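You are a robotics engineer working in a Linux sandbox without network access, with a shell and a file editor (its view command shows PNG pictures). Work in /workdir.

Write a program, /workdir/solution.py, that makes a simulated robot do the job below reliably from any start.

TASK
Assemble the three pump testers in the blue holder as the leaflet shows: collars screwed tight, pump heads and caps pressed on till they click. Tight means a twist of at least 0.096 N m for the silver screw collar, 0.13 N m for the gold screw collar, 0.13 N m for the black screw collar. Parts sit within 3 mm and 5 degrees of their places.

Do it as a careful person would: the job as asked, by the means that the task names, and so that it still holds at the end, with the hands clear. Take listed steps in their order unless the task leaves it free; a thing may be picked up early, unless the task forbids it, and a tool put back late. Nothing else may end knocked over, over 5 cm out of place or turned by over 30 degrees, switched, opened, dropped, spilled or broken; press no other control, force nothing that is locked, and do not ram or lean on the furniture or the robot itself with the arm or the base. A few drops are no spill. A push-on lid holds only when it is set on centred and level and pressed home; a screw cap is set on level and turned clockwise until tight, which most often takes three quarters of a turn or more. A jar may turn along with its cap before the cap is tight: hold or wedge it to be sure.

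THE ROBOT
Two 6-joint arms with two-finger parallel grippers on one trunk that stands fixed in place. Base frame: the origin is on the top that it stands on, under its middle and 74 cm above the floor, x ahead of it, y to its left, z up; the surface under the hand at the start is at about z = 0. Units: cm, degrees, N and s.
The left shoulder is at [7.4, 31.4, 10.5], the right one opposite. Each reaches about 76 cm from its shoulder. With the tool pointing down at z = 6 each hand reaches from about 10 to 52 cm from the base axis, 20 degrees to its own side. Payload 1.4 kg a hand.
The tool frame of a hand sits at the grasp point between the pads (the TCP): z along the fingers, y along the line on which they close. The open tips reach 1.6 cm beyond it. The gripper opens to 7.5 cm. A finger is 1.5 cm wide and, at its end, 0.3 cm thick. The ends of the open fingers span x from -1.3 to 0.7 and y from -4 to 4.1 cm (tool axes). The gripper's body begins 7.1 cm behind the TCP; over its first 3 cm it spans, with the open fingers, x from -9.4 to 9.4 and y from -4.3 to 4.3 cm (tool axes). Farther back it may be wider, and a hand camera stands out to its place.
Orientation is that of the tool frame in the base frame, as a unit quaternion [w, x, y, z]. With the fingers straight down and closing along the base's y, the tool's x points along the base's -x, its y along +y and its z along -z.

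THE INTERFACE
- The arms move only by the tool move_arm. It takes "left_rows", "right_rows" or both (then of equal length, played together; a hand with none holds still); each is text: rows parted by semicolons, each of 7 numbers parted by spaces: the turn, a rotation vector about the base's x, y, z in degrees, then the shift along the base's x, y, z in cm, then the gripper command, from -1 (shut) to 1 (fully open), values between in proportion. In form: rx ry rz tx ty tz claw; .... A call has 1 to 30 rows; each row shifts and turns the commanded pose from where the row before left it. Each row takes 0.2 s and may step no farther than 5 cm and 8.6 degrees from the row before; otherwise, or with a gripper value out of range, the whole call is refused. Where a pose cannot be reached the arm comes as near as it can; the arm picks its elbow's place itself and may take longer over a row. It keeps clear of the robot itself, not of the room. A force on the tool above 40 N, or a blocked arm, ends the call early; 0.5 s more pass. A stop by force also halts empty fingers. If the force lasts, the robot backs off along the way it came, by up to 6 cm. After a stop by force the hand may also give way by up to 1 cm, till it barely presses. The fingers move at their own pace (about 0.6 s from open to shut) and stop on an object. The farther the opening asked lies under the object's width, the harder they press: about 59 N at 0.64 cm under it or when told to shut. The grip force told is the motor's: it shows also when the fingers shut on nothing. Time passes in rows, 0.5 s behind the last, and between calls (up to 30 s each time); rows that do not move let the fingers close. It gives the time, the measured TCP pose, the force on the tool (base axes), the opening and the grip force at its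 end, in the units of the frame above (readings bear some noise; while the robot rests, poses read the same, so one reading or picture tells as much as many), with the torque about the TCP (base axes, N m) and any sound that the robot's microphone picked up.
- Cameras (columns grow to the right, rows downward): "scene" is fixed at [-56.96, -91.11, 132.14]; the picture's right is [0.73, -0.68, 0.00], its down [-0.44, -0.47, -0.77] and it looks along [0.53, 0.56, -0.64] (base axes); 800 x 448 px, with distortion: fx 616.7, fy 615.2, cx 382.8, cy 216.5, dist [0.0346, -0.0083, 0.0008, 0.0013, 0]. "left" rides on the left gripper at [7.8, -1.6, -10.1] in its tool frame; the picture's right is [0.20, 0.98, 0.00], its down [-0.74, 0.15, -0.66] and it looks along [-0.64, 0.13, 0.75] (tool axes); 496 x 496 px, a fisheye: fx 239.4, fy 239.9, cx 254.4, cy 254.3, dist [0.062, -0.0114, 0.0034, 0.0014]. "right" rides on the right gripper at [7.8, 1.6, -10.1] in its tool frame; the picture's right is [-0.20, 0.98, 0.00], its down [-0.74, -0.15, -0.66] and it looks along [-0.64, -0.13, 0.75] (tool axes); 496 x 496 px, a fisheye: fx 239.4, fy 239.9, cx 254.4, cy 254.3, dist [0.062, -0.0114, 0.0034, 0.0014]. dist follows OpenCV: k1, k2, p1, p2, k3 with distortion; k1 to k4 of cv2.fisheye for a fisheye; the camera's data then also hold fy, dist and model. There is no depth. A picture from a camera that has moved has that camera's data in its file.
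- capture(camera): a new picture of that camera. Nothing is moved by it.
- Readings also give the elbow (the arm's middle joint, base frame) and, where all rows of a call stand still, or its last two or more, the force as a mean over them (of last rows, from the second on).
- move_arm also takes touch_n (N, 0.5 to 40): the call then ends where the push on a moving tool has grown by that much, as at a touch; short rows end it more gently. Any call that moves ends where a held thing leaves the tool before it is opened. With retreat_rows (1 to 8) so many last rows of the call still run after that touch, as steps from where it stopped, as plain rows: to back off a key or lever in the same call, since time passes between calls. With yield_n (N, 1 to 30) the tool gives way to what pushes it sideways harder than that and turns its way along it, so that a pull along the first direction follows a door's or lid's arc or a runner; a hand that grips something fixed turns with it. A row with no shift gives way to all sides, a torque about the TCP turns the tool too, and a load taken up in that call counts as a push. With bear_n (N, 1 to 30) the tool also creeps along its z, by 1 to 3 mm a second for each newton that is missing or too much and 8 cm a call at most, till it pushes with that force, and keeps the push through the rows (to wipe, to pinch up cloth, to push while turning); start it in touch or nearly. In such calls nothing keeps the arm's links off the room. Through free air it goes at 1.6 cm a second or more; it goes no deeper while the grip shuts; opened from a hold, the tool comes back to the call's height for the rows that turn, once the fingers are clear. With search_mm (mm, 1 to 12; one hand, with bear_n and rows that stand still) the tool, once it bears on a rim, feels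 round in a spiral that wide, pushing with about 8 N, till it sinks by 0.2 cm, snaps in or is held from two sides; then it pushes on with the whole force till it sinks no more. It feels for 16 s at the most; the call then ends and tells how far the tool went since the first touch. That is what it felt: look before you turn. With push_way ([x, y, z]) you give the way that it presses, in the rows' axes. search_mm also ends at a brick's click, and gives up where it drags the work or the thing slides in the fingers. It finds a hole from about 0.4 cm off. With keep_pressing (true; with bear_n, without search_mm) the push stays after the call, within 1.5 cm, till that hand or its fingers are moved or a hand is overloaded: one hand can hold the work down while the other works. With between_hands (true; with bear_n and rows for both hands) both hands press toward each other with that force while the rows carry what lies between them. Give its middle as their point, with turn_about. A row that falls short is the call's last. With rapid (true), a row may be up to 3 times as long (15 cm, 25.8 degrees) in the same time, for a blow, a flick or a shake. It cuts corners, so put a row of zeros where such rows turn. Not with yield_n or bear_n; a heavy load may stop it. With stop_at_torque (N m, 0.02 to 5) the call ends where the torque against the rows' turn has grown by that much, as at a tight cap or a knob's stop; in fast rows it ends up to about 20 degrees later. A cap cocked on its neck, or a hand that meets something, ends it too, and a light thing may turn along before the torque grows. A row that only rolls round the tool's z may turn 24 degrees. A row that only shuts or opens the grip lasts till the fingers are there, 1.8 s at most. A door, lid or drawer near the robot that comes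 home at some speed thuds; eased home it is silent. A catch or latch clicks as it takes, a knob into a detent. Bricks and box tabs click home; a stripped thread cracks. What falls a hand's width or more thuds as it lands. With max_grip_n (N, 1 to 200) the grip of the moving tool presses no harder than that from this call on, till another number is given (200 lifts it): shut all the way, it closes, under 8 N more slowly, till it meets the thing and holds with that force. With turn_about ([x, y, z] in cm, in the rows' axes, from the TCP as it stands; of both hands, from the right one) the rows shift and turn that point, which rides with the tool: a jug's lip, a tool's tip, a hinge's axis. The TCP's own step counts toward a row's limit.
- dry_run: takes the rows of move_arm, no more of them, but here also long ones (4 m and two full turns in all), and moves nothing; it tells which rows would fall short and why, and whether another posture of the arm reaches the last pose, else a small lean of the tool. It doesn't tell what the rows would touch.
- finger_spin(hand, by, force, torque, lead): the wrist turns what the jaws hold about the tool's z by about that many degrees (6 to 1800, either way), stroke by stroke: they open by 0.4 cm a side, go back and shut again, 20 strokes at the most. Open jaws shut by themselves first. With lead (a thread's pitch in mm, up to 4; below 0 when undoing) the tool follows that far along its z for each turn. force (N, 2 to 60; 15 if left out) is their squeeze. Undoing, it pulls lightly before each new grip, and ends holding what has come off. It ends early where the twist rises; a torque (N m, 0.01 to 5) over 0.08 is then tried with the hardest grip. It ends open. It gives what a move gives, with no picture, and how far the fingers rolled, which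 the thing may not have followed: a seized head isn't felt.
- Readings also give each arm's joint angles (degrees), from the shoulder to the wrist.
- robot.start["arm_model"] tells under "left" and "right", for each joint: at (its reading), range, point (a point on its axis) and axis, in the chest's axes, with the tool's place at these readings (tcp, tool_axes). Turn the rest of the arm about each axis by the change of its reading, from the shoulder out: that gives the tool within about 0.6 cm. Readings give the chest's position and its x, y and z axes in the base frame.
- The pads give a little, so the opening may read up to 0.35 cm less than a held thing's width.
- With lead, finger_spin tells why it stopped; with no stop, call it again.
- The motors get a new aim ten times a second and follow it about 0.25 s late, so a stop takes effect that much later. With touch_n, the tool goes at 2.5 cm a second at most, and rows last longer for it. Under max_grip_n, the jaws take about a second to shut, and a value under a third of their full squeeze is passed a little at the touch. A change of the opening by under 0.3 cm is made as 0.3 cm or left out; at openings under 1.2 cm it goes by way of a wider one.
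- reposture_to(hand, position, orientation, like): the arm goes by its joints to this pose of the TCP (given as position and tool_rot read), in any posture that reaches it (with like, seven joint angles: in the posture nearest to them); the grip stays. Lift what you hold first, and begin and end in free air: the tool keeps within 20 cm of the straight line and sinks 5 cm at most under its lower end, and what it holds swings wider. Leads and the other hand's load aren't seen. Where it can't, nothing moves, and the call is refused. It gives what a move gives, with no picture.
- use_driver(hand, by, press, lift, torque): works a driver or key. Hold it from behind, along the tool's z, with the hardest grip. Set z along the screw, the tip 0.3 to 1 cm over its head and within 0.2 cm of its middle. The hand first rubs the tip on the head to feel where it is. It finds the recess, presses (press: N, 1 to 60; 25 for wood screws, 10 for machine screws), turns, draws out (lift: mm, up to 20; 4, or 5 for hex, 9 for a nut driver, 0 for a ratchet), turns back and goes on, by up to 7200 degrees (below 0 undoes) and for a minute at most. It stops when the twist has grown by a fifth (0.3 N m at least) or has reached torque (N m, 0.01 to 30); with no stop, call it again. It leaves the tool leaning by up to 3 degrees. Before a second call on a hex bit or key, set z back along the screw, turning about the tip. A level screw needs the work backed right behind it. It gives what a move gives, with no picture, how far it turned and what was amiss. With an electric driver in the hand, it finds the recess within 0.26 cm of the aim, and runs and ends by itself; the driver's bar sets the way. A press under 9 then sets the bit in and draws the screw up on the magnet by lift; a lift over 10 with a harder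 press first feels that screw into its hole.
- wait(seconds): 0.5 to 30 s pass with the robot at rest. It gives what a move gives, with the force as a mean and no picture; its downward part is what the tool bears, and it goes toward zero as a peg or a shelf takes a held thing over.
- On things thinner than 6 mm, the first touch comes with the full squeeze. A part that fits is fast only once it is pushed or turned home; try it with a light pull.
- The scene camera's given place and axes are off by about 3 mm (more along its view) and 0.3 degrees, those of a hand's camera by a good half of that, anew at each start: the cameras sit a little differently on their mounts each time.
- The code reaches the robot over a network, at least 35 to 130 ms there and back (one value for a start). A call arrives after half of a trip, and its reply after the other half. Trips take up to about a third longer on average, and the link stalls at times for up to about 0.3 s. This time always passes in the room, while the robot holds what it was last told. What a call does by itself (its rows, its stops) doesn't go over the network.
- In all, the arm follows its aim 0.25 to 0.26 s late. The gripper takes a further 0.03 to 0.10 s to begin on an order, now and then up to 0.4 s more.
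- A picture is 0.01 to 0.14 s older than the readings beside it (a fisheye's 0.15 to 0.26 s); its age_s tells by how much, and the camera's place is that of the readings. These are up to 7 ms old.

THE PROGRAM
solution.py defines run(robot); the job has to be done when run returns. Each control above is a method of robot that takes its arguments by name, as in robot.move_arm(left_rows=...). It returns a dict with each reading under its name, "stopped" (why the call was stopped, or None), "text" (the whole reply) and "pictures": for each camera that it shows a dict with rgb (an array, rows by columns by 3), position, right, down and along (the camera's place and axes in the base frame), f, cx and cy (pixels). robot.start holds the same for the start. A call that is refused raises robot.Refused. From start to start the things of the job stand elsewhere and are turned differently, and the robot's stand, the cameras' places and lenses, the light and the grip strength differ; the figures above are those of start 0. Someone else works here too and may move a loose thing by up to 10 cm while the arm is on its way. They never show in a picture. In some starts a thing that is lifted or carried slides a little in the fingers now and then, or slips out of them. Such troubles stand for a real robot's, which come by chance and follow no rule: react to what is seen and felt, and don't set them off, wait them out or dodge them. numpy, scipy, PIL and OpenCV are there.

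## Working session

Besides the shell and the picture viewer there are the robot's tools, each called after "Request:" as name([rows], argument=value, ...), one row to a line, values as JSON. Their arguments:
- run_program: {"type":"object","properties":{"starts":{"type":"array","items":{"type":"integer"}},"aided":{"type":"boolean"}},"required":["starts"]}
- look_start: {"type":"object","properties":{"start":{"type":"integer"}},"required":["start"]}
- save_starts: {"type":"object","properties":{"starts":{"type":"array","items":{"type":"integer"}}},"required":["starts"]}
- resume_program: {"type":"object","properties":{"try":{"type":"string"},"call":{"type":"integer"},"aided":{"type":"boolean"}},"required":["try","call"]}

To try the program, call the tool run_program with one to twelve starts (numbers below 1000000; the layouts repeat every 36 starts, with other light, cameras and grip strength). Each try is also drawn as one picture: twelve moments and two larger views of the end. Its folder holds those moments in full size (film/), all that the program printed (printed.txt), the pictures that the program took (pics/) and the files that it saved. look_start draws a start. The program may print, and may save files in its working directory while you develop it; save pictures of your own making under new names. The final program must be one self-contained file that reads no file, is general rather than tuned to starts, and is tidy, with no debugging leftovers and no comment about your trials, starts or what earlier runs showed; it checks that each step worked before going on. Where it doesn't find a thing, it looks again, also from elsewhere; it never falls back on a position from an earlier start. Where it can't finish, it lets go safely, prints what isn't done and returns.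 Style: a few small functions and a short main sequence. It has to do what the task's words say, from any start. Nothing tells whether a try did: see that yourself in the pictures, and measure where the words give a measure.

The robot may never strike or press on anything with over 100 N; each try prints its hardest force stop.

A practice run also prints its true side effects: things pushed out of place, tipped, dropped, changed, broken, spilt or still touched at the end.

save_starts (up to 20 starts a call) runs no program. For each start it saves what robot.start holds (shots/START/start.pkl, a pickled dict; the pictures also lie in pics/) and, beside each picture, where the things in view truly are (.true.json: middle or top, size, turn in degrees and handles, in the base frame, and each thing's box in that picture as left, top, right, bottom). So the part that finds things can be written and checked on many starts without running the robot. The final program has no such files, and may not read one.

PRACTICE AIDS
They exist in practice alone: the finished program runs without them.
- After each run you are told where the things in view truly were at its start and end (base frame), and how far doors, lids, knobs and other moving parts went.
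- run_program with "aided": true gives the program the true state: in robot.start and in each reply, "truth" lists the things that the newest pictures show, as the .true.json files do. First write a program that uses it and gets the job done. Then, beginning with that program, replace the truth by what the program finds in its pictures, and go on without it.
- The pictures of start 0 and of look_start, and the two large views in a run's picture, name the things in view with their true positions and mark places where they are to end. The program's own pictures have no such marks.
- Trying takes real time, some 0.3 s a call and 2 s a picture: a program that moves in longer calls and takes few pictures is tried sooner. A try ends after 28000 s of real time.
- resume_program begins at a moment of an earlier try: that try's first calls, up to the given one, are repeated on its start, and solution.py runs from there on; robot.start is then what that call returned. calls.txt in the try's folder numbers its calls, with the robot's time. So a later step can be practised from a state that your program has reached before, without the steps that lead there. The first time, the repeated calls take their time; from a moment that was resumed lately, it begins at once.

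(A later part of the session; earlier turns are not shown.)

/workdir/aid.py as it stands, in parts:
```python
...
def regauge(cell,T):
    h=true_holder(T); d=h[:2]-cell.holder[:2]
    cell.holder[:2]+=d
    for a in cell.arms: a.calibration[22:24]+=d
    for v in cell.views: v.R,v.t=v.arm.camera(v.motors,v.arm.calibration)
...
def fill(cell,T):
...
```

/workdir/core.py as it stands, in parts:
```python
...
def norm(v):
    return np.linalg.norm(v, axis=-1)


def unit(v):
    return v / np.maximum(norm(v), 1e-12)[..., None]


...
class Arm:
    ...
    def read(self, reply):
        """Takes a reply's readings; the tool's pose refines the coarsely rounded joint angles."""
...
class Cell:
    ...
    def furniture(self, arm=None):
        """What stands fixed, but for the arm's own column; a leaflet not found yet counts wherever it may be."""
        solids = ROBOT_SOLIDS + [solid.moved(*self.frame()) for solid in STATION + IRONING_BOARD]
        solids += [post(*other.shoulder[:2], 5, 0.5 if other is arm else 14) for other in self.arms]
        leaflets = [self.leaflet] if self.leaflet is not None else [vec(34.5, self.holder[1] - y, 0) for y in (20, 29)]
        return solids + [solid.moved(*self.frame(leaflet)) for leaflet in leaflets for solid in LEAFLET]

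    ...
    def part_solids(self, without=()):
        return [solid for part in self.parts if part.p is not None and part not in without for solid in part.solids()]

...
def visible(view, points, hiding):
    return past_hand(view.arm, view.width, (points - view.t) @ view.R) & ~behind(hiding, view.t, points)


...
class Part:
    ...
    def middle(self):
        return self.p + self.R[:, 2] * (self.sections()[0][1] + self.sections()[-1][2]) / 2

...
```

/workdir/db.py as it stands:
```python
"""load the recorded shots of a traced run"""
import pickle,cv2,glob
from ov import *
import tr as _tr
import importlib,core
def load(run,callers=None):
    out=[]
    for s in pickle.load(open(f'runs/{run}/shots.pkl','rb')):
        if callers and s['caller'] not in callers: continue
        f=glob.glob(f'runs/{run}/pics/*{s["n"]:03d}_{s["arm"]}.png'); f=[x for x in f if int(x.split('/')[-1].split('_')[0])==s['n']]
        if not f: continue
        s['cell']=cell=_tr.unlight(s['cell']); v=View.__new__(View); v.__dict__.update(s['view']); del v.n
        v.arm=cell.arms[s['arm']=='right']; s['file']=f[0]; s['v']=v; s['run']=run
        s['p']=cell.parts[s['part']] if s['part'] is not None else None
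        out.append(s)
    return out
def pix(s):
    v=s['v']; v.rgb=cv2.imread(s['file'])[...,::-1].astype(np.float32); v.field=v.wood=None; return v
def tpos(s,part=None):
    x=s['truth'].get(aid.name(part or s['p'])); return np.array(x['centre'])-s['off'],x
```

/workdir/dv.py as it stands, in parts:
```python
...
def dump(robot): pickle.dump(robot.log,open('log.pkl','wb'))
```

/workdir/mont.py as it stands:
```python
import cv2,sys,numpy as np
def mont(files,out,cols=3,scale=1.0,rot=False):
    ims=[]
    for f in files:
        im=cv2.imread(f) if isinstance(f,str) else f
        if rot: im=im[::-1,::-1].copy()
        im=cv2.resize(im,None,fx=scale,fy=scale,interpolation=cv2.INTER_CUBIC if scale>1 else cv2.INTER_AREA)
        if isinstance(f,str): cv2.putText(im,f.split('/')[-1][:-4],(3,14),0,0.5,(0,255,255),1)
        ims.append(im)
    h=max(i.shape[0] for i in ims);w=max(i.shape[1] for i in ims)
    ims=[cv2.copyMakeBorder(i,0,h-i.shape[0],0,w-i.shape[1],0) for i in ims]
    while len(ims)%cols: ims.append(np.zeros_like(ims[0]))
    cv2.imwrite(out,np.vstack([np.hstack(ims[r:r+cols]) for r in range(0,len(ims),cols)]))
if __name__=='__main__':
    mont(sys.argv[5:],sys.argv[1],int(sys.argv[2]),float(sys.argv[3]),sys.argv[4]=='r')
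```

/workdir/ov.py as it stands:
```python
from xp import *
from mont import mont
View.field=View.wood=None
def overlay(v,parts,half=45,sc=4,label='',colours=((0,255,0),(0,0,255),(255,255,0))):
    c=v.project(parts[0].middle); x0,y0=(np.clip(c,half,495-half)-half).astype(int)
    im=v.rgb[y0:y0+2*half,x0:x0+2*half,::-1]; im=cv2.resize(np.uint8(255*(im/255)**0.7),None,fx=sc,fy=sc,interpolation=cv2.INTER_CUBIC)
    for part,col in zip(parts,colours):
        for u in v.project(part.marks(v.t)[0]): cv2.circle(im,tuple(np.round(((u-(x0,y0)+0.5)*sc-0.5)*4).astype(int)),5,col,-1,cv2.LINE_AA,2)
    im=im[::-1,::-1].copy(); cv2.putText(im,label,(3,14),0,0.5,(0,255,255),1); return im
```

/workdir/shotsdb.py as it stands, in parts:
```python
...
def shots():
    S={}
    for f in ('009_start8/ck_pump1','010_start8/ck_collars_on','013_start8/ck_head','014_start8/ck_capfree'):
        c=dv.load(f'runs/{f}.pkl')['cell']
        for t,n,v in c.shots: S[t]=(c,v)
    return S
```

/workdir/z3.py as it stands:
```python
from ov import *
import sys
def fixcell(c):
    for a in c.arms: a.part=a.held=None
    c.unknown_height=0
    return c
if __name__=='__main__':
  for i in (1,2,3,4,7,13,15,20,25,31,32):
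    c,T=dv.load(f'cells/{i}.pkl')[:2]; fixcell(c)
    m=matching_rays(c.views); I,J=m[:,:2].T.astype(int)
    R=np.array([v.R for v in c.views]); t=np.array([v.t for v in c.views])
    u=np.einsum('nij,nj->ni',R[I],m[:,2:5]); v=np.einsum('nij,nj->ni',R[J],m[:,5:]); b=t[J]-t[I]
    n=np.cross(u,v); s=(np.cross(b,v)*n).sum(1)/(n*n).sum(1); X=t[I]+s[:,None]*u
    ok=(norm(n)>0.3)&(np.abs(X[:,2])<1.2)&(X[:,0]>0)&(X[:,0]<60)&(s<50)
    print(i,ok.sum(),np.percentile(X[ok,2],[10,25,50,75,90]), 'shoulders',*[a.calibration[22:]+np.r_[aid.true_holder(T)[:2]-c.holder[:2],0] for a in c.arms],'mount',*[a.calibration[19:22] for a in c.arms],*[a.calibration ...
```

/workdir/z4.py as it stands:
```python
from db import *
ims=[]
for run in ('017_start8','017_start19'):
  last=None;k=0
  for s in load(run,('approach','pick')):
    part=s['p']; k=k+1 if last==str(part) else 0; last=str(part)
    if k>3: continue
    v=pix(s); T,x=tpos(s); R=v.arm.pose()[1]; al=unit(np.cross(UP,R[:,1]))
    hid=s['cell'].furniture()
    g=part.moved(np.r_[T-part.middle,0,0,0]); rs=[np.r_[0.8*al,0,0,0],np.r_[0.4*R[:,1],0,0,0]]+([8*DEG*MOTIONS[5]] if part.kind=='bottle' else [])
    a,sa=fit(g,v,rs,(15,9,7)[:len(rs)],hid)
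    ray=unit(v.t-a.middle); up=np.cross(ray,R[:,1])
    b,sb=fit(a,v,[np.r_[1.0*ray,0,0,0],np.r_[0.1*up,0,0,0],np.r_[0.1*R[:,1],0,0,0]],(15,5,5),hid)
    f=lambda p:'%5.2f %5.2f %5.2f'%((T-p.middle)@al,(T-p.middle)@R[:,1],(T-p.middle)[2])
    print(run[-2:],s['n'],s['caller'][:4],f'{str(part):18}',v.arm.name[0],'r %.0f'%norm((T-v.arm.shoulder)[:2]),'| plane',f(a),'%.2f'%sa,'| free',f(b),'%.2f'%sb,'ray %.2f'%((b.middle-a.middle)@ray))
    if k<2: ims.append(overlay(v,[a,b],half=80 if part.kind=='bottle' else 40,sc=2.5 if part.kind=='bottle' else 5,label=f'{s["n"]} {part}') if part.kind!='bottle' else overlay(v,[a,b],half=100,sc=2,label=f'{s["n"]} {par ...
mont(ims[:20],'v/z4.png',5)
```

```bash
cd /workdir; python - <<'E'
s=open('db.py').read()
a=s.index("    for s in pickle"); b=s.index("        s['cell']=")
s=s[:a]+'''    files=sorted((f for f in glob.glob(f'runs/{run}/pics/*.png') if '/000_' not in f),key=lambda f:int(f.split('/')[-1].split('_')[0]))
    S=pickle.load(open(f'runs/{run}/shots.pkl','rb')); files=files[len(files)-len(S):]
    for s,f in zip(S,files):
        assert f.endswith(s['arm']+'.png'); f=[f]
        if callers and s['caller'] not in callers: continue
'''+s[b:]
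open('db.py','w').write(s)
E
python z4.py
```

```text
t8 101 appr serum bottle       r r 16 | plane  0.26  0.04  0.00 0.62 | free  0.38  0.07  0.15 0.63 ray -0.20
t8 112 pick serum bottle       r r 16 | plane  0.36  0.08 -0.00 0.52 | free  0.25  0.05 -0.09 0.54 ray 0.14
t8 190 appr foundation bottle  r r 22 | plane  0.20  0.16  0.00 0.50 | free -0.01  0.14 -0.27 0.54 ray 0.34
t8 199 pick foundation bottle  r r 22 | plane  0.89  0.27  0.00 0.38 | free  0.87  0.28  0.04 0.38 ray -0.01
t8 225 appr cleanser bottle    r r 19 | plane  0.54 -0.10 -0.00 0.54 | free  0.26 -0.11 -0.33 0.62 ray 0.43
t8 236 pick cleanser bottle    r r 19 | plane  0.41 -0.08  0.00 0.43 | free  0.26 -0.10 -0.39 0.53 ray 0.39
t8 287 appr cleanser bottle    r r 28 | plane -0.00 -0.01  0.00 0.60 | free  0.13 -0.00  0.16 0.62 ray -0.20
t8 296 pick cleanser bottle    r r 28 | plane  0.21  0.11  0.00 0.56 | free  0.18  0.11 -0.04 0.56 ray 0.05
t8 323 appr serum pump         l r 32 | plane  0.07 -0.01  0.00 0.30 | free -0.52  0.06 -0.77 0.30 ray 0.97
t8 338 appr serum pump         l r 32 | plane  0.18  0.02  0.00 0.34 | free -0.14  0.05 -0.23 0.37 ray 0.39
t8 347 appr serum pump         l r 32 | plane  0.11 -0.08 -0.00 0.34 | free  0.46 -0.12  0.31 0.36 ray -0.46
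t8 357 pick serum pump         l r 32 | plane  0.21 -0.19 -0.00 0.35 | free  0.18 -0.16  0.15 0.41 ray -0.06
t8 383 appr foundation pump    l r 31 | plane  0.14 -0.08 -0.00 0.45 | free -0.31 -0.01 -0.64 0.46 ray 0.78
t8 394 pick foundation pump    l r 31 | plane -0.02 -0.09  0.00 0.48 | free -0.12 -0.07 -0.10 0.50 ray 0.14
t8 423 appr cleanser pump      l r 31 | plane  0.18 -0.20  0.00 0.43 | free -0.36 -0.11 -0.58 0.49 ray 0.80
t8 430 pick cleanser pump      l r 31 | plane  0.17 -0.14  0.00 0.46 | free -0.28 -0.08 -0.26 0.47 ray 0.52
t8 471 appr serum collar       r r 13 | plane  0.26 -0.20  0.00 0.50 | free -0.08 -0.24 -0.46 0.55 ray 0.58
t8 483 appr serum collar       r r 13 | plane  0.26 -0.06  0.00 0.51 | free -0.09 -0.12 -0.47 0.57 ray 0.59
t8 491 pick serum collar       r r 13 | plane  0.51  0.06 -0.00 0.51 | free -0.11 -0.01 -0.43 0.54 ray 0.75
t8 539 appr serum collar       r r 24 | plane  0.03  0.06 -0.00 0.55 | free  0.12  0.07  0.21 0.56 ray -0.23
t8 574 appr cleanser collar    r r 20 | plane  0.37 -0.11  0.00 0.60 | free  0.10 -0.15 -0.31 0.65 ray 0.42
t8 584 appr cleanser collar    r r 20 | plane  0.33 -0.14 -0.00 0.59 | free  0.14 -0.18 -0.28 0.63 ray 0.34
t8 594 appr cleanser collar    r r 20 | plane  0.29 -0.21 -0.00 0.61 | free  0.09 -0.22 -0.25 0.66 ray 0.32
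t8 605 appr cleanser collar    r r 20 | plane  0.30 -0.11 -0.00 0.61 | free  0.12 -0.15 -0.24 0.64 ray 0.30
t8 790 appr serum collar       r r 28 | plane -0.03  0.00  0.00 0.59 | free -0.20 -0.02 -0.23 0.61 ray 0.29
t8 801 pick serum collar       r r 28 | plane  0.13 -0.00  0.00 0.51 | free  0.80  0.12  0.44 0.63 ray -0.81
t8 853 appr serum collar       r r 25 | plane  0.10 -0.11 -0.00 0.47 | free -0.18 -0.17 -0.35 0.51 ray 0.45
t8 862 pick serum collar       r r 25 | plane  0.33 -0.05 -0.00 0.46 | free -0.03 -0.13 -0.32 0.50 ray 0.48
19 98 appr cleanser bottle    r r 29 | plane  0.16  0.08 -0.00 0.58 | free  0.16  0.08 -0.00 0.58 ray -0.00
19 107 pick cleanser bottle    r r 29 | plane  0.23  0.00  0.00 0.56 | free  0.25  0.00  0.01 0.56 ray -0.02
19 138 appr serum bottle       l r 50 | plane  0.27 -0.04 -0.00 0.61 | free  0.36 -0.05  0.11 0.61 ray -0.14
19 150 pick serum bottle       l r 50 | plane  0.58 -0.27  0.00 0.51 | free  0.25 -0.22 -0.17 0.58 ray 0.36
19 256 appr foundation bottle  r r 30 | plane  0.08  0.04 -0.00 0.46 | free  0.01  0.04 -0.06 0.47 ray 0.09
19 264 pick foundation bottle  r r 29 | plane  0.24  0.16  0.00 0.47 | free  0.22  0.16 -0.02 0.48 ray 0.03
19 295 appr serum pump         l r 32 | plane  0.11  0.10  0.00 0.34 | free  0.11  0.10  0.00 0.34 ray 0.00
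19 303 pick serum pump         l r 32 | plane  0.23 -0.20 -0.00 0.29 | free  0.36 -0.23  0.07 0.29 ray -0.15
19 333 appr foundation pump    l r 37 | plane  0.19 -0.10  0.00 0.40 | free  0.49 -0.15  0.26 0.41 ray -0.40
19 344 appr foundation pump    l r 37 | plane  0.20 -0.09  0.00 0.42 | free -0.48  0.00 -0.80 0.42 ray 1.05
19 354 appr foundation pump    l r 37 | plane  0.15  0.02  0.00 0.44 | free  0.08  0.03 -0.05 0.44 ray 0.09
19 364 appr foundation pump    l r 37 | plane  0.11 -0.08 -0.00 0.41 | free -0.46 -0.01 -0.75 0.41 ray 0.94
19 490 appr cleanser pump      l r 34 | plane  0.19 -0.15  0.00 0.47 | free  0.05 -0.13 -0.14 0.48 ray 0.20
19 499 pick cleanser pump      l r 34 | plane  0.35 -0.09  0.00 0.49 | free -0.35  0.02 -0.46 0.52 ray 0.84
19 532 appr serum collar       l r 39 | plane  0.34  0.10  0.00 0.53 | free -0.04  0.13 -0.47 0.58 ray 0.60
19 542 appr serum collar       l r 40 | plane  0.53  0.01 -0.00 0.52 | free  0.11  0.05 -0.50 0.55 ray 0.66
19 552 appr serum collar       l r 39 | plane  0.43  0.01  0.00 0.52 | free  0.11  0.07 -0.41 0.55 ray 0.52
19 564 appr serum collar       l r 39 | plane  0.43  0.02  0.00 0.53 | free  0.10  0.07 -0.41 0.57 ray 0.53
19 720 appr cleanser collar    l r 30 | plane  0.41  0.05  0.00 0.62 | free  0.23  0.06 -0.24 0.65 ray 0.31
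19 729 pick cleanser collar    l r 31 | plane  0.50 -0.01 -0.00 0.66 | free  0.17  0.02 -0.27 0.66 ray 0.43
```

View /workdir/v/z4.png

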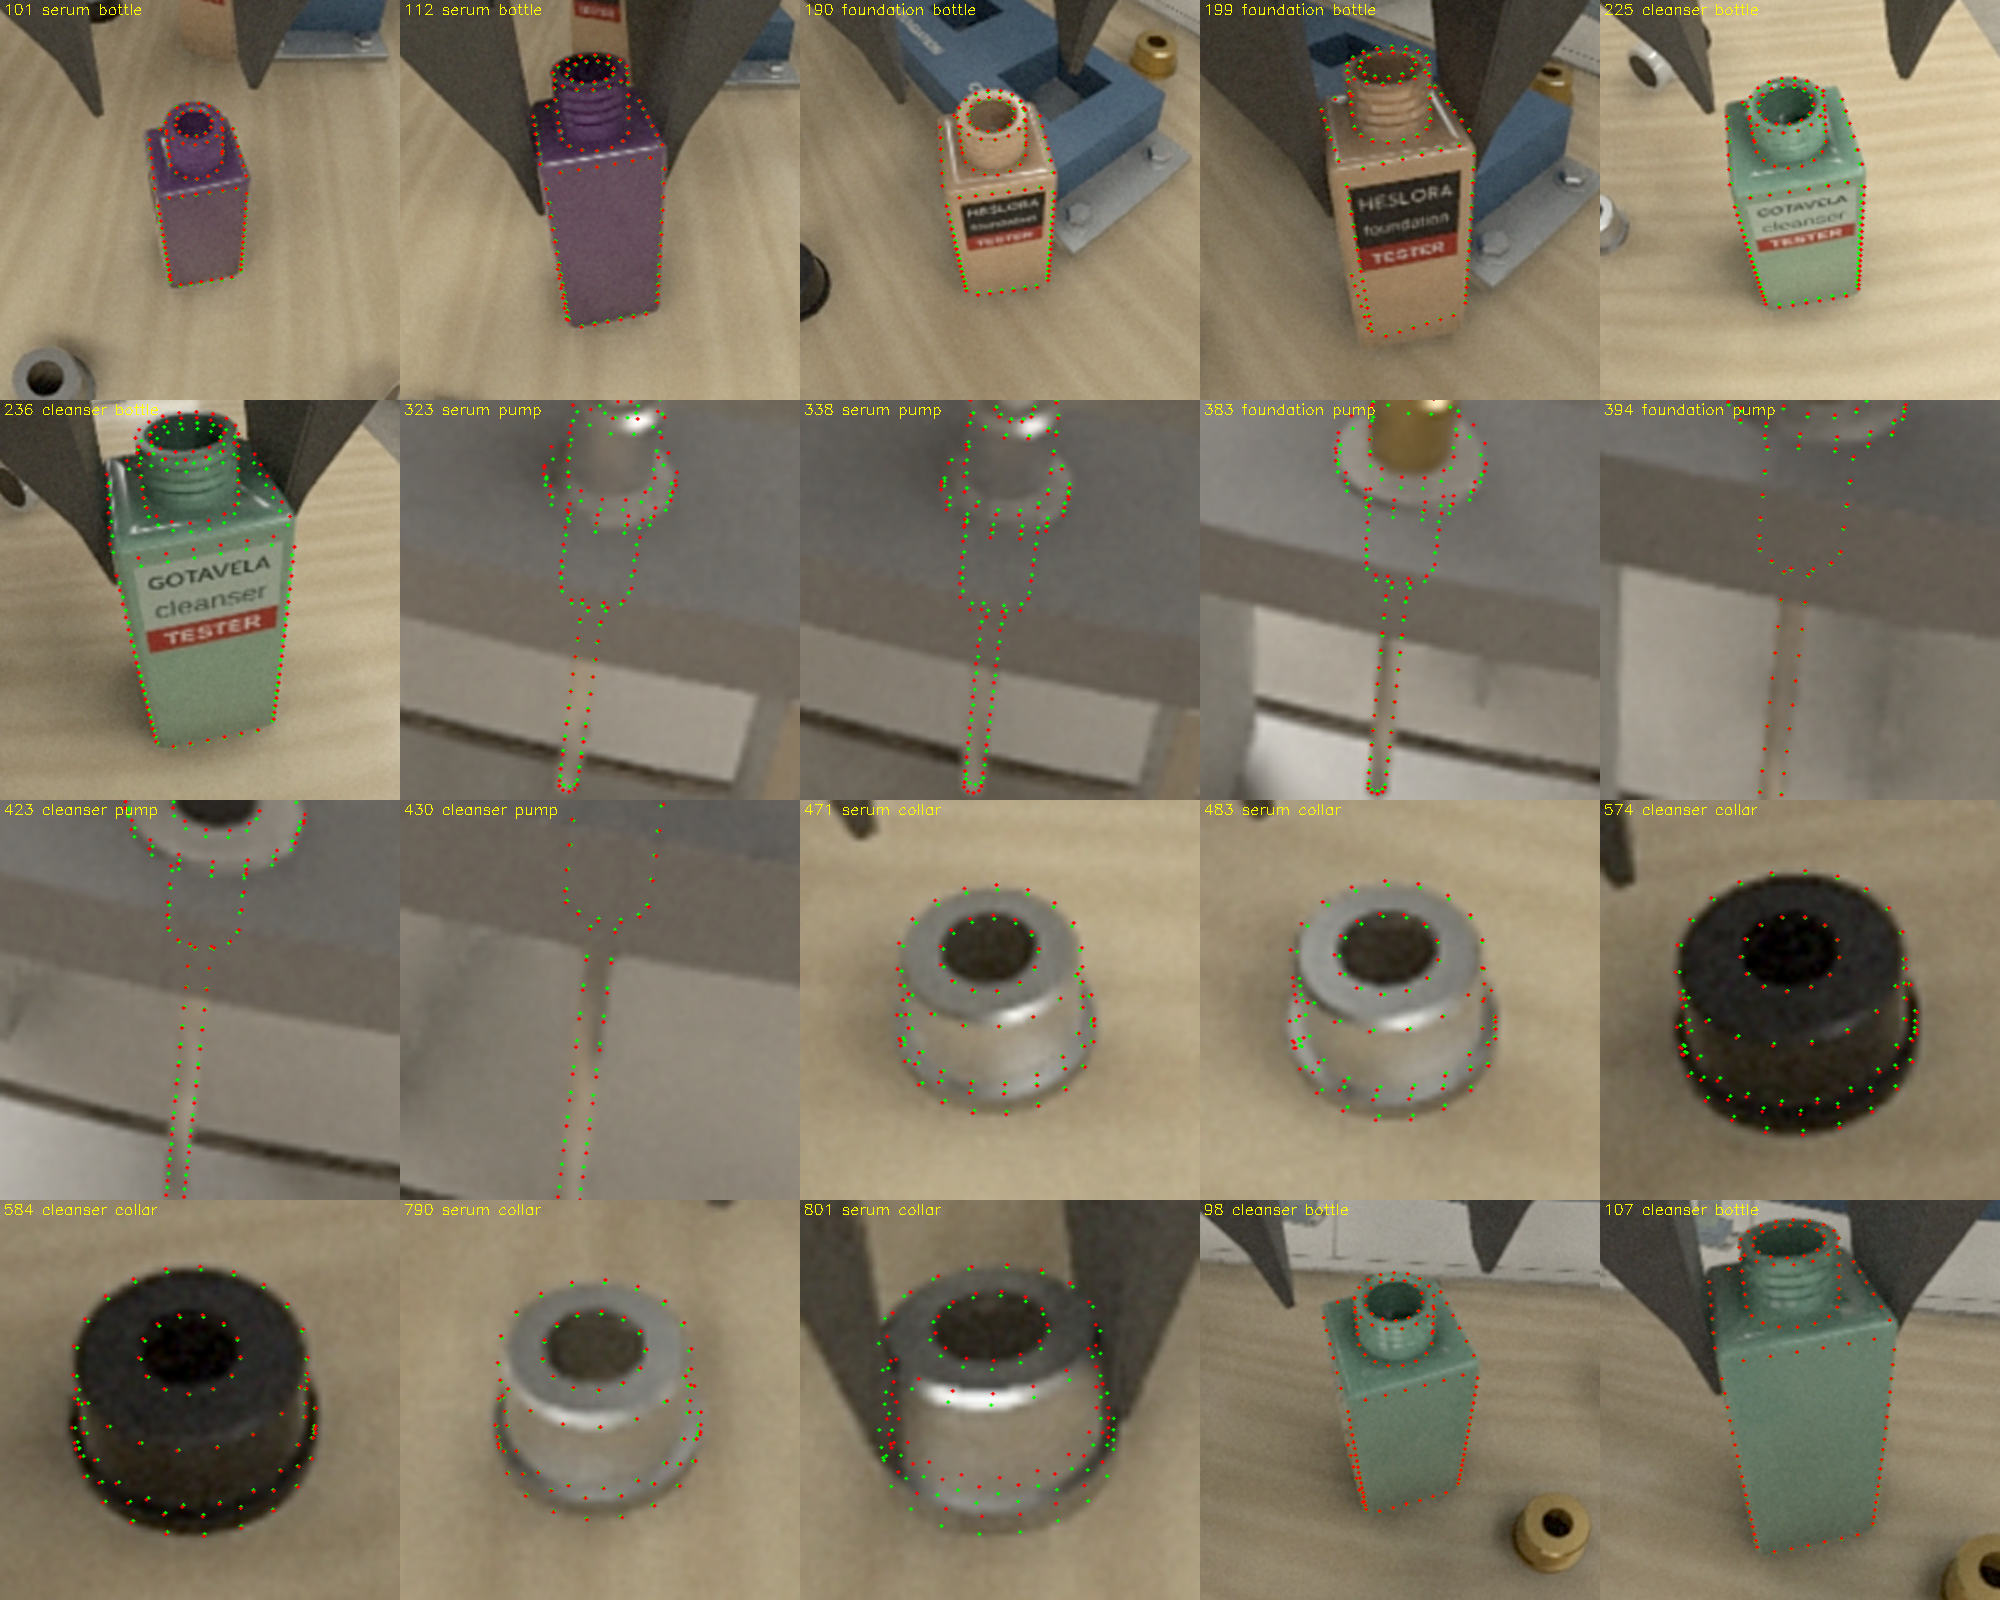

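```bash
cd /workdir; cat > z5.py <<'E'
from ov import *
from z3 import fixcell
import pickle
rows=[];obs={}
for i in (1,2,3,4,7,13,15,20,25,31,32):
    c,T=dv.load(f'cells/{i}.pkl')[:2]; fixcell(c); aid.regauge(c,T); aid.fill(c,T); r=[]
    for k,v in enumerate(c.views):
        for p in c.parts:
            if p.p is None or p.kind not in('collar','head','bottle') or norm(v.t-p.p)>40: continue
            hid=c.furniture()+c.part_solids([p])
            if not visible(v,p.middle[None],hid)[0]: continue
            q,s=fit(p,v,0.9*MOTIONS[:2],(13,13),hid)
            if s<0.4: continue
            d=p.middle-q.middle; ray=v.t-p.middle; h=unit(ray*vec(1,1,0))
            r.append((i,k,v.arm.side,KINDS.index(p.kind),d@h,d@np.cross(UP,h),ray[2]/norm(ray[:2]),norm(ray),len(v.edges)))
    r=np.array(r); rows.append(r)
    for side in (1,-1):
        a=r[r[:,2]==side]; w=1/(1+a[:,6]**2)
        print(i,side,len(a),'dz %.2f'%(np.sum(w*a[:,4]/a[:,6])/np.sum(w/a[:,6]**2)),'along sd %.2f across sd %.2f'%(a[:,4].std(),a[:,5].std()))
r=np.vstack(rows); pickle.dump(r,open('z5.pkl','wb'))
for name,m in [('all',r[:,0]>=0),('bottle',r[:,3]==0),('collar',r[:,3]==2),('head',r[:,3]==3),('holder views',r[:,8]>0),('other',r[:,8]==0),('near',r[:,7]<27),('far',r[:,7]>33),('steep',r[:,6]>1.5),('flat',r[:,6]<0.9)]:
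    a=r[m]; print(name,len(a),'along %.2f'%np.median(a[:,4]),'dz %.2f'%np.median(a[:,4]*a[:,6]))
E
python z5.py
```

```text
1 1 23 dz 0.34 along sd 0.19 across sd 0.11
1 -1 25 dz 0.19 along sd 0.15 across sd 0.12
2 1 23 dz 0.28 along sd 0.22 across sd 0.17
2 -1 27 dz 0.16 along sd 0.14 across sd 0.12
3 1 32 dz 0.30 along sd 0.29 across sd 0.09
3 -1 22 dz 0.26 along sd 0.25 across sd 0.09
4 1 32 dz 0.23 along sd 0.27 across sd 0.12
4 -1 23 dz 0.22 along sd 0.25 across sd 0.10
7 1 15 dz 0.22 along sd 0.22 across sd 0.08
7 -1 37 dz 0.14 along sd 0.21 across sd 0.09
13 1 40 dz 0.18 along sd 0.22 across sd 0.08
13 -1 22 dz 0.22 along sd 0.26 across sd 0.12
15 1 25 dz 0.15 along sd 0.27 across sd 0.06
15 -1 35 dz 0.12 along sd 0.17 across sd 0.08
20 1 23 dz 0.35 along sd 0.23 across sd 0.07
20 -1 19 dz 0.42 along sd 0.28 across sd 0.08
25 1 17 dz 0.21 along sd 0.17 across sd 0.13
25 -1 23 dz 0.43 along sd 0.41 across sd 0.11
31 1 22 dz 0.28 along sd 0.19 across sd 0.06
31 -1 24 dz 0.24 along sd 0.21 across sd 0.10
32 1 23 dz 0.10 along sd 0.15 across sd 0.14
32 -1 27 dz 0.12 along sd 0.15 across sd 0.11
all 559 along 0.18 dz 0.21
bottle 173 along 0.24 dz 0.28
collar 190 along 0.07 dz 0.08
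head 196 along 0.20 dz 0.22
holder views 391 along 0.21 dz 0.22
other 168 along 0.11 dz 0.15
near 168 along 0.17 dz 0.25
far 169 along 0.19 dz 0.16
steep 143 along 0.08 dz 0.19
flat 185 along 0.33 dz 0.22
```

```bash
cd /workdir; ls; wc -l src/*.py; cat src/a_base.py
```

```text
__pycache__
a.txt
aid.py
b.txt
build.sh
cal1.py
cell0.pkl
cell19.pkl
cell33.pkl
cell6.pkl
cell8.pkl
cell8r.pkl
cells
core.py
crop.py
db.py
dev.py
dev_solution.py
dv.py
edges.pkl
fake.py
geo.py
hold.py
kin.py
mkviews.py
mont.py
o1.txt
o2.txt
ov.py
pics
plotl.py
poses.pkl
poses2.pkl
runs
shots
shotsdb.py
solution.py
src
src_old1
start0
t1.py
t2.py
t3.py
t4.py
t5.py
t6.py
t7.py
t8.py
t9.py
tr.py
truth.py
u1.py
u10.py
u11.py
u12.py
u13.py
u2.py
u3.py
u4.py
u5.py
u6.py
u7.py
u8.py
u9.py
v
views.pkl
w1.py
w10.pkl
w10.py
w11.py
w12.py
w13.py
w14.py
w15.py
w2.py
w3.py
w4.py
w5.py
w6.py
w7.py
w8.py
w9.py
xp.py
z1.py
z2.py
z3.py
z4.py
z5.pkl
z5.py
  290 src/a_base.py
  258 src/b_arm.py
  334 src/c_cell.py
  162 src/d_parts.py
  199 src/e_sight.py
  130 src/f_plan.py
  216 src/g_skills.py
  103 src/h_main.py
 1692 total
"""Assemble the three pump testers in the blue holder, step by step as the leaflet shows.

Both arms first calibrate themselves by looking at the holder. The loose parts are found with
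the hand cameras, looked at again just before each grasp, and checked after each step.
Units: cm, radians, N. Joint angles follow the right arm's sign convention for both arms.
"""
from dataclasses import dataclass, field
from itertools import combinations, islice, product

import cv2
import numpy as np
from scipy.ndimage import maximum_filter
from scipy.optimize import linear_sum_assignment
from scipy.sparse.csgraph import dijkstra
from scipy.spatial.transform import Rotation

DEG = np.pi / 180
UP = np.array([0.0, 0.0, 1.0])
RANDOM = np.random.default_rng(0)


class Trouble(Exception):
    """A step did not work out."""


# ---------------------------------------------------------------- geometry

def turn(axis, angle):
    """Rotation matrices about the coordinate axis 0, 1 or 2."""
    angle = np.asarray(angle, float)
    i, j = (axis + 1) % 3, (axis + 2) % 3
    R = np.zeros(angle.shape + (3, 3))
    R[..., axis, axis] = 1
    R[..., i, i] = R[..., j, j] = np.cos(angle)
    R[..., j, i], R[..., i, j] = np.sin(angle), -np.sin(angle)
    return R


def exp(vector):
    return Rotation.from_rotvec(vector).as_matrix()


def log(R):
    return Rotation.from_matrix(R).as_rotvec()


def norm(v):
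    return np.linalg.norm(v, axis=-1)


def unit(v):
    return v / np.maximum(norm(v), 1e-12)[..., None]


def vec(*values):
    return np.array(values, float)


def grid(*axes):
    return np.array(list(product(*axes)), float)


def solve(residual, x, sigma, centre=None, robust=None, rounds=4):
    """Gauss-Newton with a Gaussian prior and Cauchy weights; gives x and its information."""
    centre = x if centre is None else centre
    for _ in range(rounds):
        r = residual(x)
        J = np.array([(residual(x + step) - r) * 1e3 for step in np.diag(sigma) * 1e-3]).T
        weight = 1 / (1 + (r / robust) ** 2) if robust else np.ones(len(r))
        H = (J.T * weight) @ J + np.eye(len(x))
        x = x - sigma * np.linalg.solve(H, J.T @ (weight * r) + (x - centre) / sigma)
    return x, H / np.outer(sigma, sigma)


# ---------------------------------------------------------------- kinematics

SIDE = {"left": 1, "right": -1}
DOWN = np.diag([-1.0, 1.0, -1.0])
LOWEST = vec(-140, -80, 12, -85, 22, -118) * DEG
HIGHEST = vec(140, 110, 168, 88, 158, 118) * DEG
UPPER_ARM, FOREARM, WRIST, TOOL = 26.4, vec(24.5, 0, 6), 7.4, vec(4.4, 0, 16.626)


def links(shoulder, q):
    """Origins and axes of the six links; the last are those of the tool."""
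    q1, q2, q3, q4, q5, q6 = np.moveaxis(q, -1, 0)
    R1 = turn(2, q1)
    R2, R3, R4 = (R1 @ turn(1, a) for a in (q2, q2 + q3 - np.pi / 2, q2 + q3 + q4 - np.pi))
    R5 = R4 @ turn(0, np.pi / 2 - q5)
    R6 = R5 @ DOWN @ turn(2, q6)
    steps = [np.broadcast_to(shoulder, R1.shape[:-1]), R1 @ vec(2, 0, 0),
             R2 @ UP * UPPER_ARM, R3 @ FOREARM, -R4 @ UP * WRIST, R6 @ TOOL]
    return np.cumsum(steps, axis=0), [R1, R2, R3, R4, R5, R6]


def forward(shoulder, q):
    P, R = links(shoulder, q)
    return P[5], R[5]


def inverse(shoulder, p, R):
    """Joint angles for tool poses; NaN where the arm is too short."""
    w = p - R @ TOOL - shoulder
    q1 = np.arctan2(w[..., 1], w[..., 0])
    local = turn(2, -q1) @ R
    pitch = np.arctan2(-local[..., 0, 2], -local[..., 2, 2])
    q5 = np.arccos(np.clip(local[..., 1, 2], -1, 1))
    rest = DOWN @ turn(0, q5 - np.pi / 2) @ turn(1, -pitch) @ local
    out = np.hypot(w[..., 0], w[..., 1]) - 2 + WRIST * np.sin(pitch)
    up = w[..., 2] + WRIST * np.cos(pitch)
    a, b = UPPER_ARM, norm(FOREARM)
    with np.errstate(invalid="ignore"):
        bend = np.arccos((out ** 2 + up ** 2 - a * a - b * b) / (2 * a * b))
    q2 = np.arctan2(out, up) - np.arctan2(b * np.sin(bend), a + b * np.cos(bend))
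    q3 = bend + np.arctan2(FOREARM[2], FOREARM[0])
    q6 = np.arctan2(rest[..., 1, 0], rest[..., 0, 0])
    return np.stack([q1, q2, q3, pitch + np.pi - q2 - q3, q5, q6], -1)


def jacobian(q, point=np.zeros(3)):
    """How a point of the tool shifts, and how the tool turns, with each joint."""
    P, R = links(np.zeros(3), q)
    axes = np.array([UP, R[1][:, 1], R[1][:, 1], R[1][:, 1], -R[3][:, 0], R[5][:, 2]])
    return np.vstack([np.cross(axes, P[5] + R[5] @ point - P[[0, 1, 2, 3, 4, 4]]).T, axes.T])


def gravity(q):
    """Rough torques of the arm's weight on its four middle joints (N m)."""
    P, R = links(np.zeros(3), q)
    masses = [(1.5, (P[1] + P[2]) / 2), (1.0, (P[2] + P[3]) / 2), (0.8, P[4] + R[3] @ vec(3, 0, 1)),
              (0.55, P[4] + R[5] @ vec(0.5, 0, 7))]
    axes = [R[0][..., 1]] * 3 + [-R[3][..., 0]]
    moments = [sum(0.098 * m * (at - P[j + 1]) for m, at in masses[j:]) for j in range(4)]
    return np.stack([(np.cross(UP, moment) * axis).sum(-1) for moment, axis in zip(moments, axes)], -1)


def attitude(yaw, tilt):
    """Tool axes with the fingers closing level, tilted from straight down toward `yaw`."""
    return turn(2, yaw) @ turn(1, -np.asarray(tilt)) @ DOWN


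# ---------------------------------------------------------------- collision model

FINGER = np.array([(x, y, z, r) for z, y, r, xs in (
    (1.35, 0.15, 0.27, (-0.35, 0.4)), (0.5, 0.25, 0.45, (-0.9, 0.3)), (-0.6, 0.3, 0.5, (-1.7, -0.7, 0.3)),
    (-2, 0.6, 0.8, (-2.5, -1.3, 0)), (-3.7, 0.9, 1.15, (-3.6, -1.9, -0.2)),
    (-5.7, 1.2, 1.6, (-5.4, -3, -0.5)), (-6.9, 1.2, 1.4, (-8,))) for x in xs])
PALM = np.array([(x, y, -8.4, 2.2) for x in (-7.4, -4.4, -1.2) for y in (-2.6, 0, 2.6)]
                + [(-4.4, 0, z, 3.2) for z in (-12, -15.5)])
BOOM = np.array([(1.5, -0.7, -12.6, 1.2), (5, -1.2, -12.5, 1.2), (8.4, -1.6, -10.8, 1.7), (10.3, -1.6, -12.3, 2.1)])
LIMBS = {1: [(0, 0, z, 4.6) for z in (9, 15, 21, 26.4)], 2: [(x, 0, 6, 4.2) for x in (4, 10, 16, 21)],
         3: [(0, 0, 0, 4.5), (3.5, 0, -2.5, 3.5), (4.5, 0, -7.4, 3.5), (7.3, 0, -7.4, 3.6)]}


def hand_balls(side, opening):
    finger = FINGER + vec(0, opening / 2, 0, 0)
    return np.vstack([BOOM * vec(1, side, 1, 1), finger, finger * vec(1, -1, 1, 1), PALM])


def arm_balls(shoulder, q, hand):
    """Centres (n, balls, 3) and radii of the balls that cover the limbs and then the hand."""
    P, R = links(shoulder, q)
    sets = [(k, np.array(balls)) for k, balls in LIMBS.items()] + [(5, hand)]
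    centres = [P[k][:, None] + balls[:, :3] @ R[k].transpose(0, 2, 1) for k, balls in sets]
    return np.concatenate(centres, 1), np.concatenate([balls[:, 3] for _, balls in sets])


@dataclass
class Solid:
    """A box whose upright edges are rounded by `radius`; with no width it is a cylinder."""
    centre: np.ndarray
    half: np.ndarray
    radius: float = 0.0
    R: np.ndarray = field(default_factory=lambda: np.eye(3))

    def distance(self, points):
        d = np.abs((points - self.centre) @ self.R) - self.half
        flat = np.hypot(np.maximum(d[..., 0], 0), np.maximum(d[..., 1], 0)) - self.radius
        return np.hypot(np.maximum(flat, 0), np.maximum(d[..., 2], 0))

    def moved(self, p, R):
        return Solid(p + R @ self.centre, self.half, self.radius, R @ self.R)


def box(low, high):
    return Solid(np.add(low, high) / 2, np.subtract(high, low) / 2)


def post(x, y, radius, top, foot=0.0):
    return Solid(vec(x, y, (foot + top) / 2), vec(0, 0, (top - foot) / 2), radius)


def clearance(shoulder, q, hand, solids):
    """How far the arm stays from the solids, the table and itself, at each posture."""
    centres, radii = arm_balls(shoulder, q, hand)
    limbs = sum(map(len, LIMBS.values()))
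    free = ((centres[..., 2] - radii) * np.where(radii < 0.5, 5, 1.4)).min(1)
    column = post(*shoulder[:2], 5, 14)
    free = np.minimum(free, (column.distance(centres[:, limbs:]) - radii[limbs:]).min(1))
    between = norm(centres[:, limbs + 2:, None][:, ::2] - centres[:, None, :8])
    free = np.minimum(free, 1 + 2 * (between - radii[limbs + 2::2, None] - radii[:8]).min((1, 2)))
    low, high = centres.min((0, 1)) - 8, centres.max((0, 1)) + 8
    for solid in solids:
        if norm(solid.centre - np.clip(solid.centre, low, high)) < norm(solid.half) + solid.radius:
            free = np.minimum(free, (solid.distance(centres) - radii).min(1))
    return free


ROBOT_SOLIDS = [post(0, 0, 5.3, 11), Solid(vec(-7.5, 0, 33), vec(0, 0, 25), 4, turn(1, -0.32)),
                box((2.4, 20, 0), (9.6, 40, 0.5)), box((2.4, -40, 0), (9.6, -20, 0.5))]


# ---------------------------------------------------------------- cameras

class View:
    """A hand camera's picture with its fisheye lens and the pose (R, t) from which it was taken."""

    def __init__(self, picture):
        self.rgb = np.asarray(picture["rgb"], np.float32)
        self.R = np.array([picture[key] for key in ("right", "down", "along")]).T
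        self.t = np.array(picture["position"], float)
        self.focal, self.middle = vec(picture["f"], picture["fy"]), vec(picture["cx"], picture["cy"])
        self.bend, self.field, self.wood = [*picture["dist"][3::-1], 1], None, None

    def lens(self, X):
        """Pixels of points in the camera's own frame."""
        r = np.hypot(X[..., 0], X[..., 1]) + 1e-9
        angle = np.arctan2(r, X[..., 2])
        return X[..., :2] * (angle * np.polyval(self.bend, angle * angle) / r)[..., None] * self.focal + self.middle

    def project(self, points):
        return self.lens((points - self.t) @ self.R)

    def rays(self, pixels):
        """Directions of pixels in the camera's own frame."""
        flat = (pixels - self.middle) / self.focal
        angle = bent = norm(flat)
        for _ in range(10):
            angle = bent / np.polyval(self.bend, angle * angle)
        return np.concatenate([unit(flat) * np.sin(angle)[..., None], np.cos(angle)[..., None]], -1)


def sample(image, pixels):
    """Values of an image at pixels of any shape; zero outside."""
    flat = pixels.reshape(-1, 2).astype(np.float32)
    padded = np.resize(flat, (len(flat) // 1024 + 1, 1024, 2))
    values = cv2.remap(image, padded, None, cv2.INTER_LINEAR)
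    return values.reshape(-1, *image.shape[2:])[:len(flat)].reshape(*pixels.shape[:-1], *image.shape[2:])


def blueness(rgb):
    return (rgb[..., 2] - rgb[..., 0]) / (rgb[..., 2] + rgb[..., 0] + 12)


def outline(corners, counts, inward=1):
    """Edge marks round a flat polygon: rows of (point, direction along, direction to the inside)."""
    corners = np.array(corners, float)
    normal = unit(np.cross(corners[1] - corners[0], corners[2] - corners[1]))
    marks = []
    for a, b, n in zip(corners, np.roll(corners, -1, 0), counts):
        along = unit(b - a)
        marks += [(a + (b - a) * (i + 1) / (n + 1), along, inward * np.cross(normal, along)) for i in range(n)]
    return np.array(marks)


def rectangle(x0, x1, y0, y1, z):
    return [(x0, y0, z), (x1, y0, z), (x1, y1, z), (x0, y1, z)]


def edge_normals(view, marks):
    """Pixels of edge marks (in the camera's frame) and the image normals that point inside."""
    at = view.lens(marks[:, 0])
    along, inside = (view.lens(marks[:, 0] + 0.01 * marks[:, i]) - at for i in (1, 2))
    normal = unit(along[:, ::-1] * vec(-1, 1))
    return at, normal * np.where((normal * inside).sum(1) < 0, -1, 1)[:, None]


def profiles(image, at, normal, reach):
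    """Image values along the normals, in quarter pixels from -reach - 2 to reach + 2."""
    steps = np.arange(-reach - 2, reach + 2.01, 0.25)
    line = at[:, None] + steps[:, None] * normal[:, None]
    return np.mean([sample(image, line + k * (normal[:, ::-1] * vec(-1, 1))[:, None]) for k in (-0.8, 0, 0.8)], 0)


def steepest(strength, reach):
    """Place (pixels along the normal) and height of the peak of each row of edge strengths."""
    k = np.clip(strength.argmax(1), 1, strength.shape[1] - 2)
    a, b, c = (strength[np.arange(len(k)), k + i] for i in (-1, 0, 1))
    offset = (k + np.clip(0.5 * (a - c) / (a - 2 * b + c - 1e-6), -1, 1)) / 4 - reach
    return offset, np.where(np.abs(offset) < reach - 0.3, b, 0)
```

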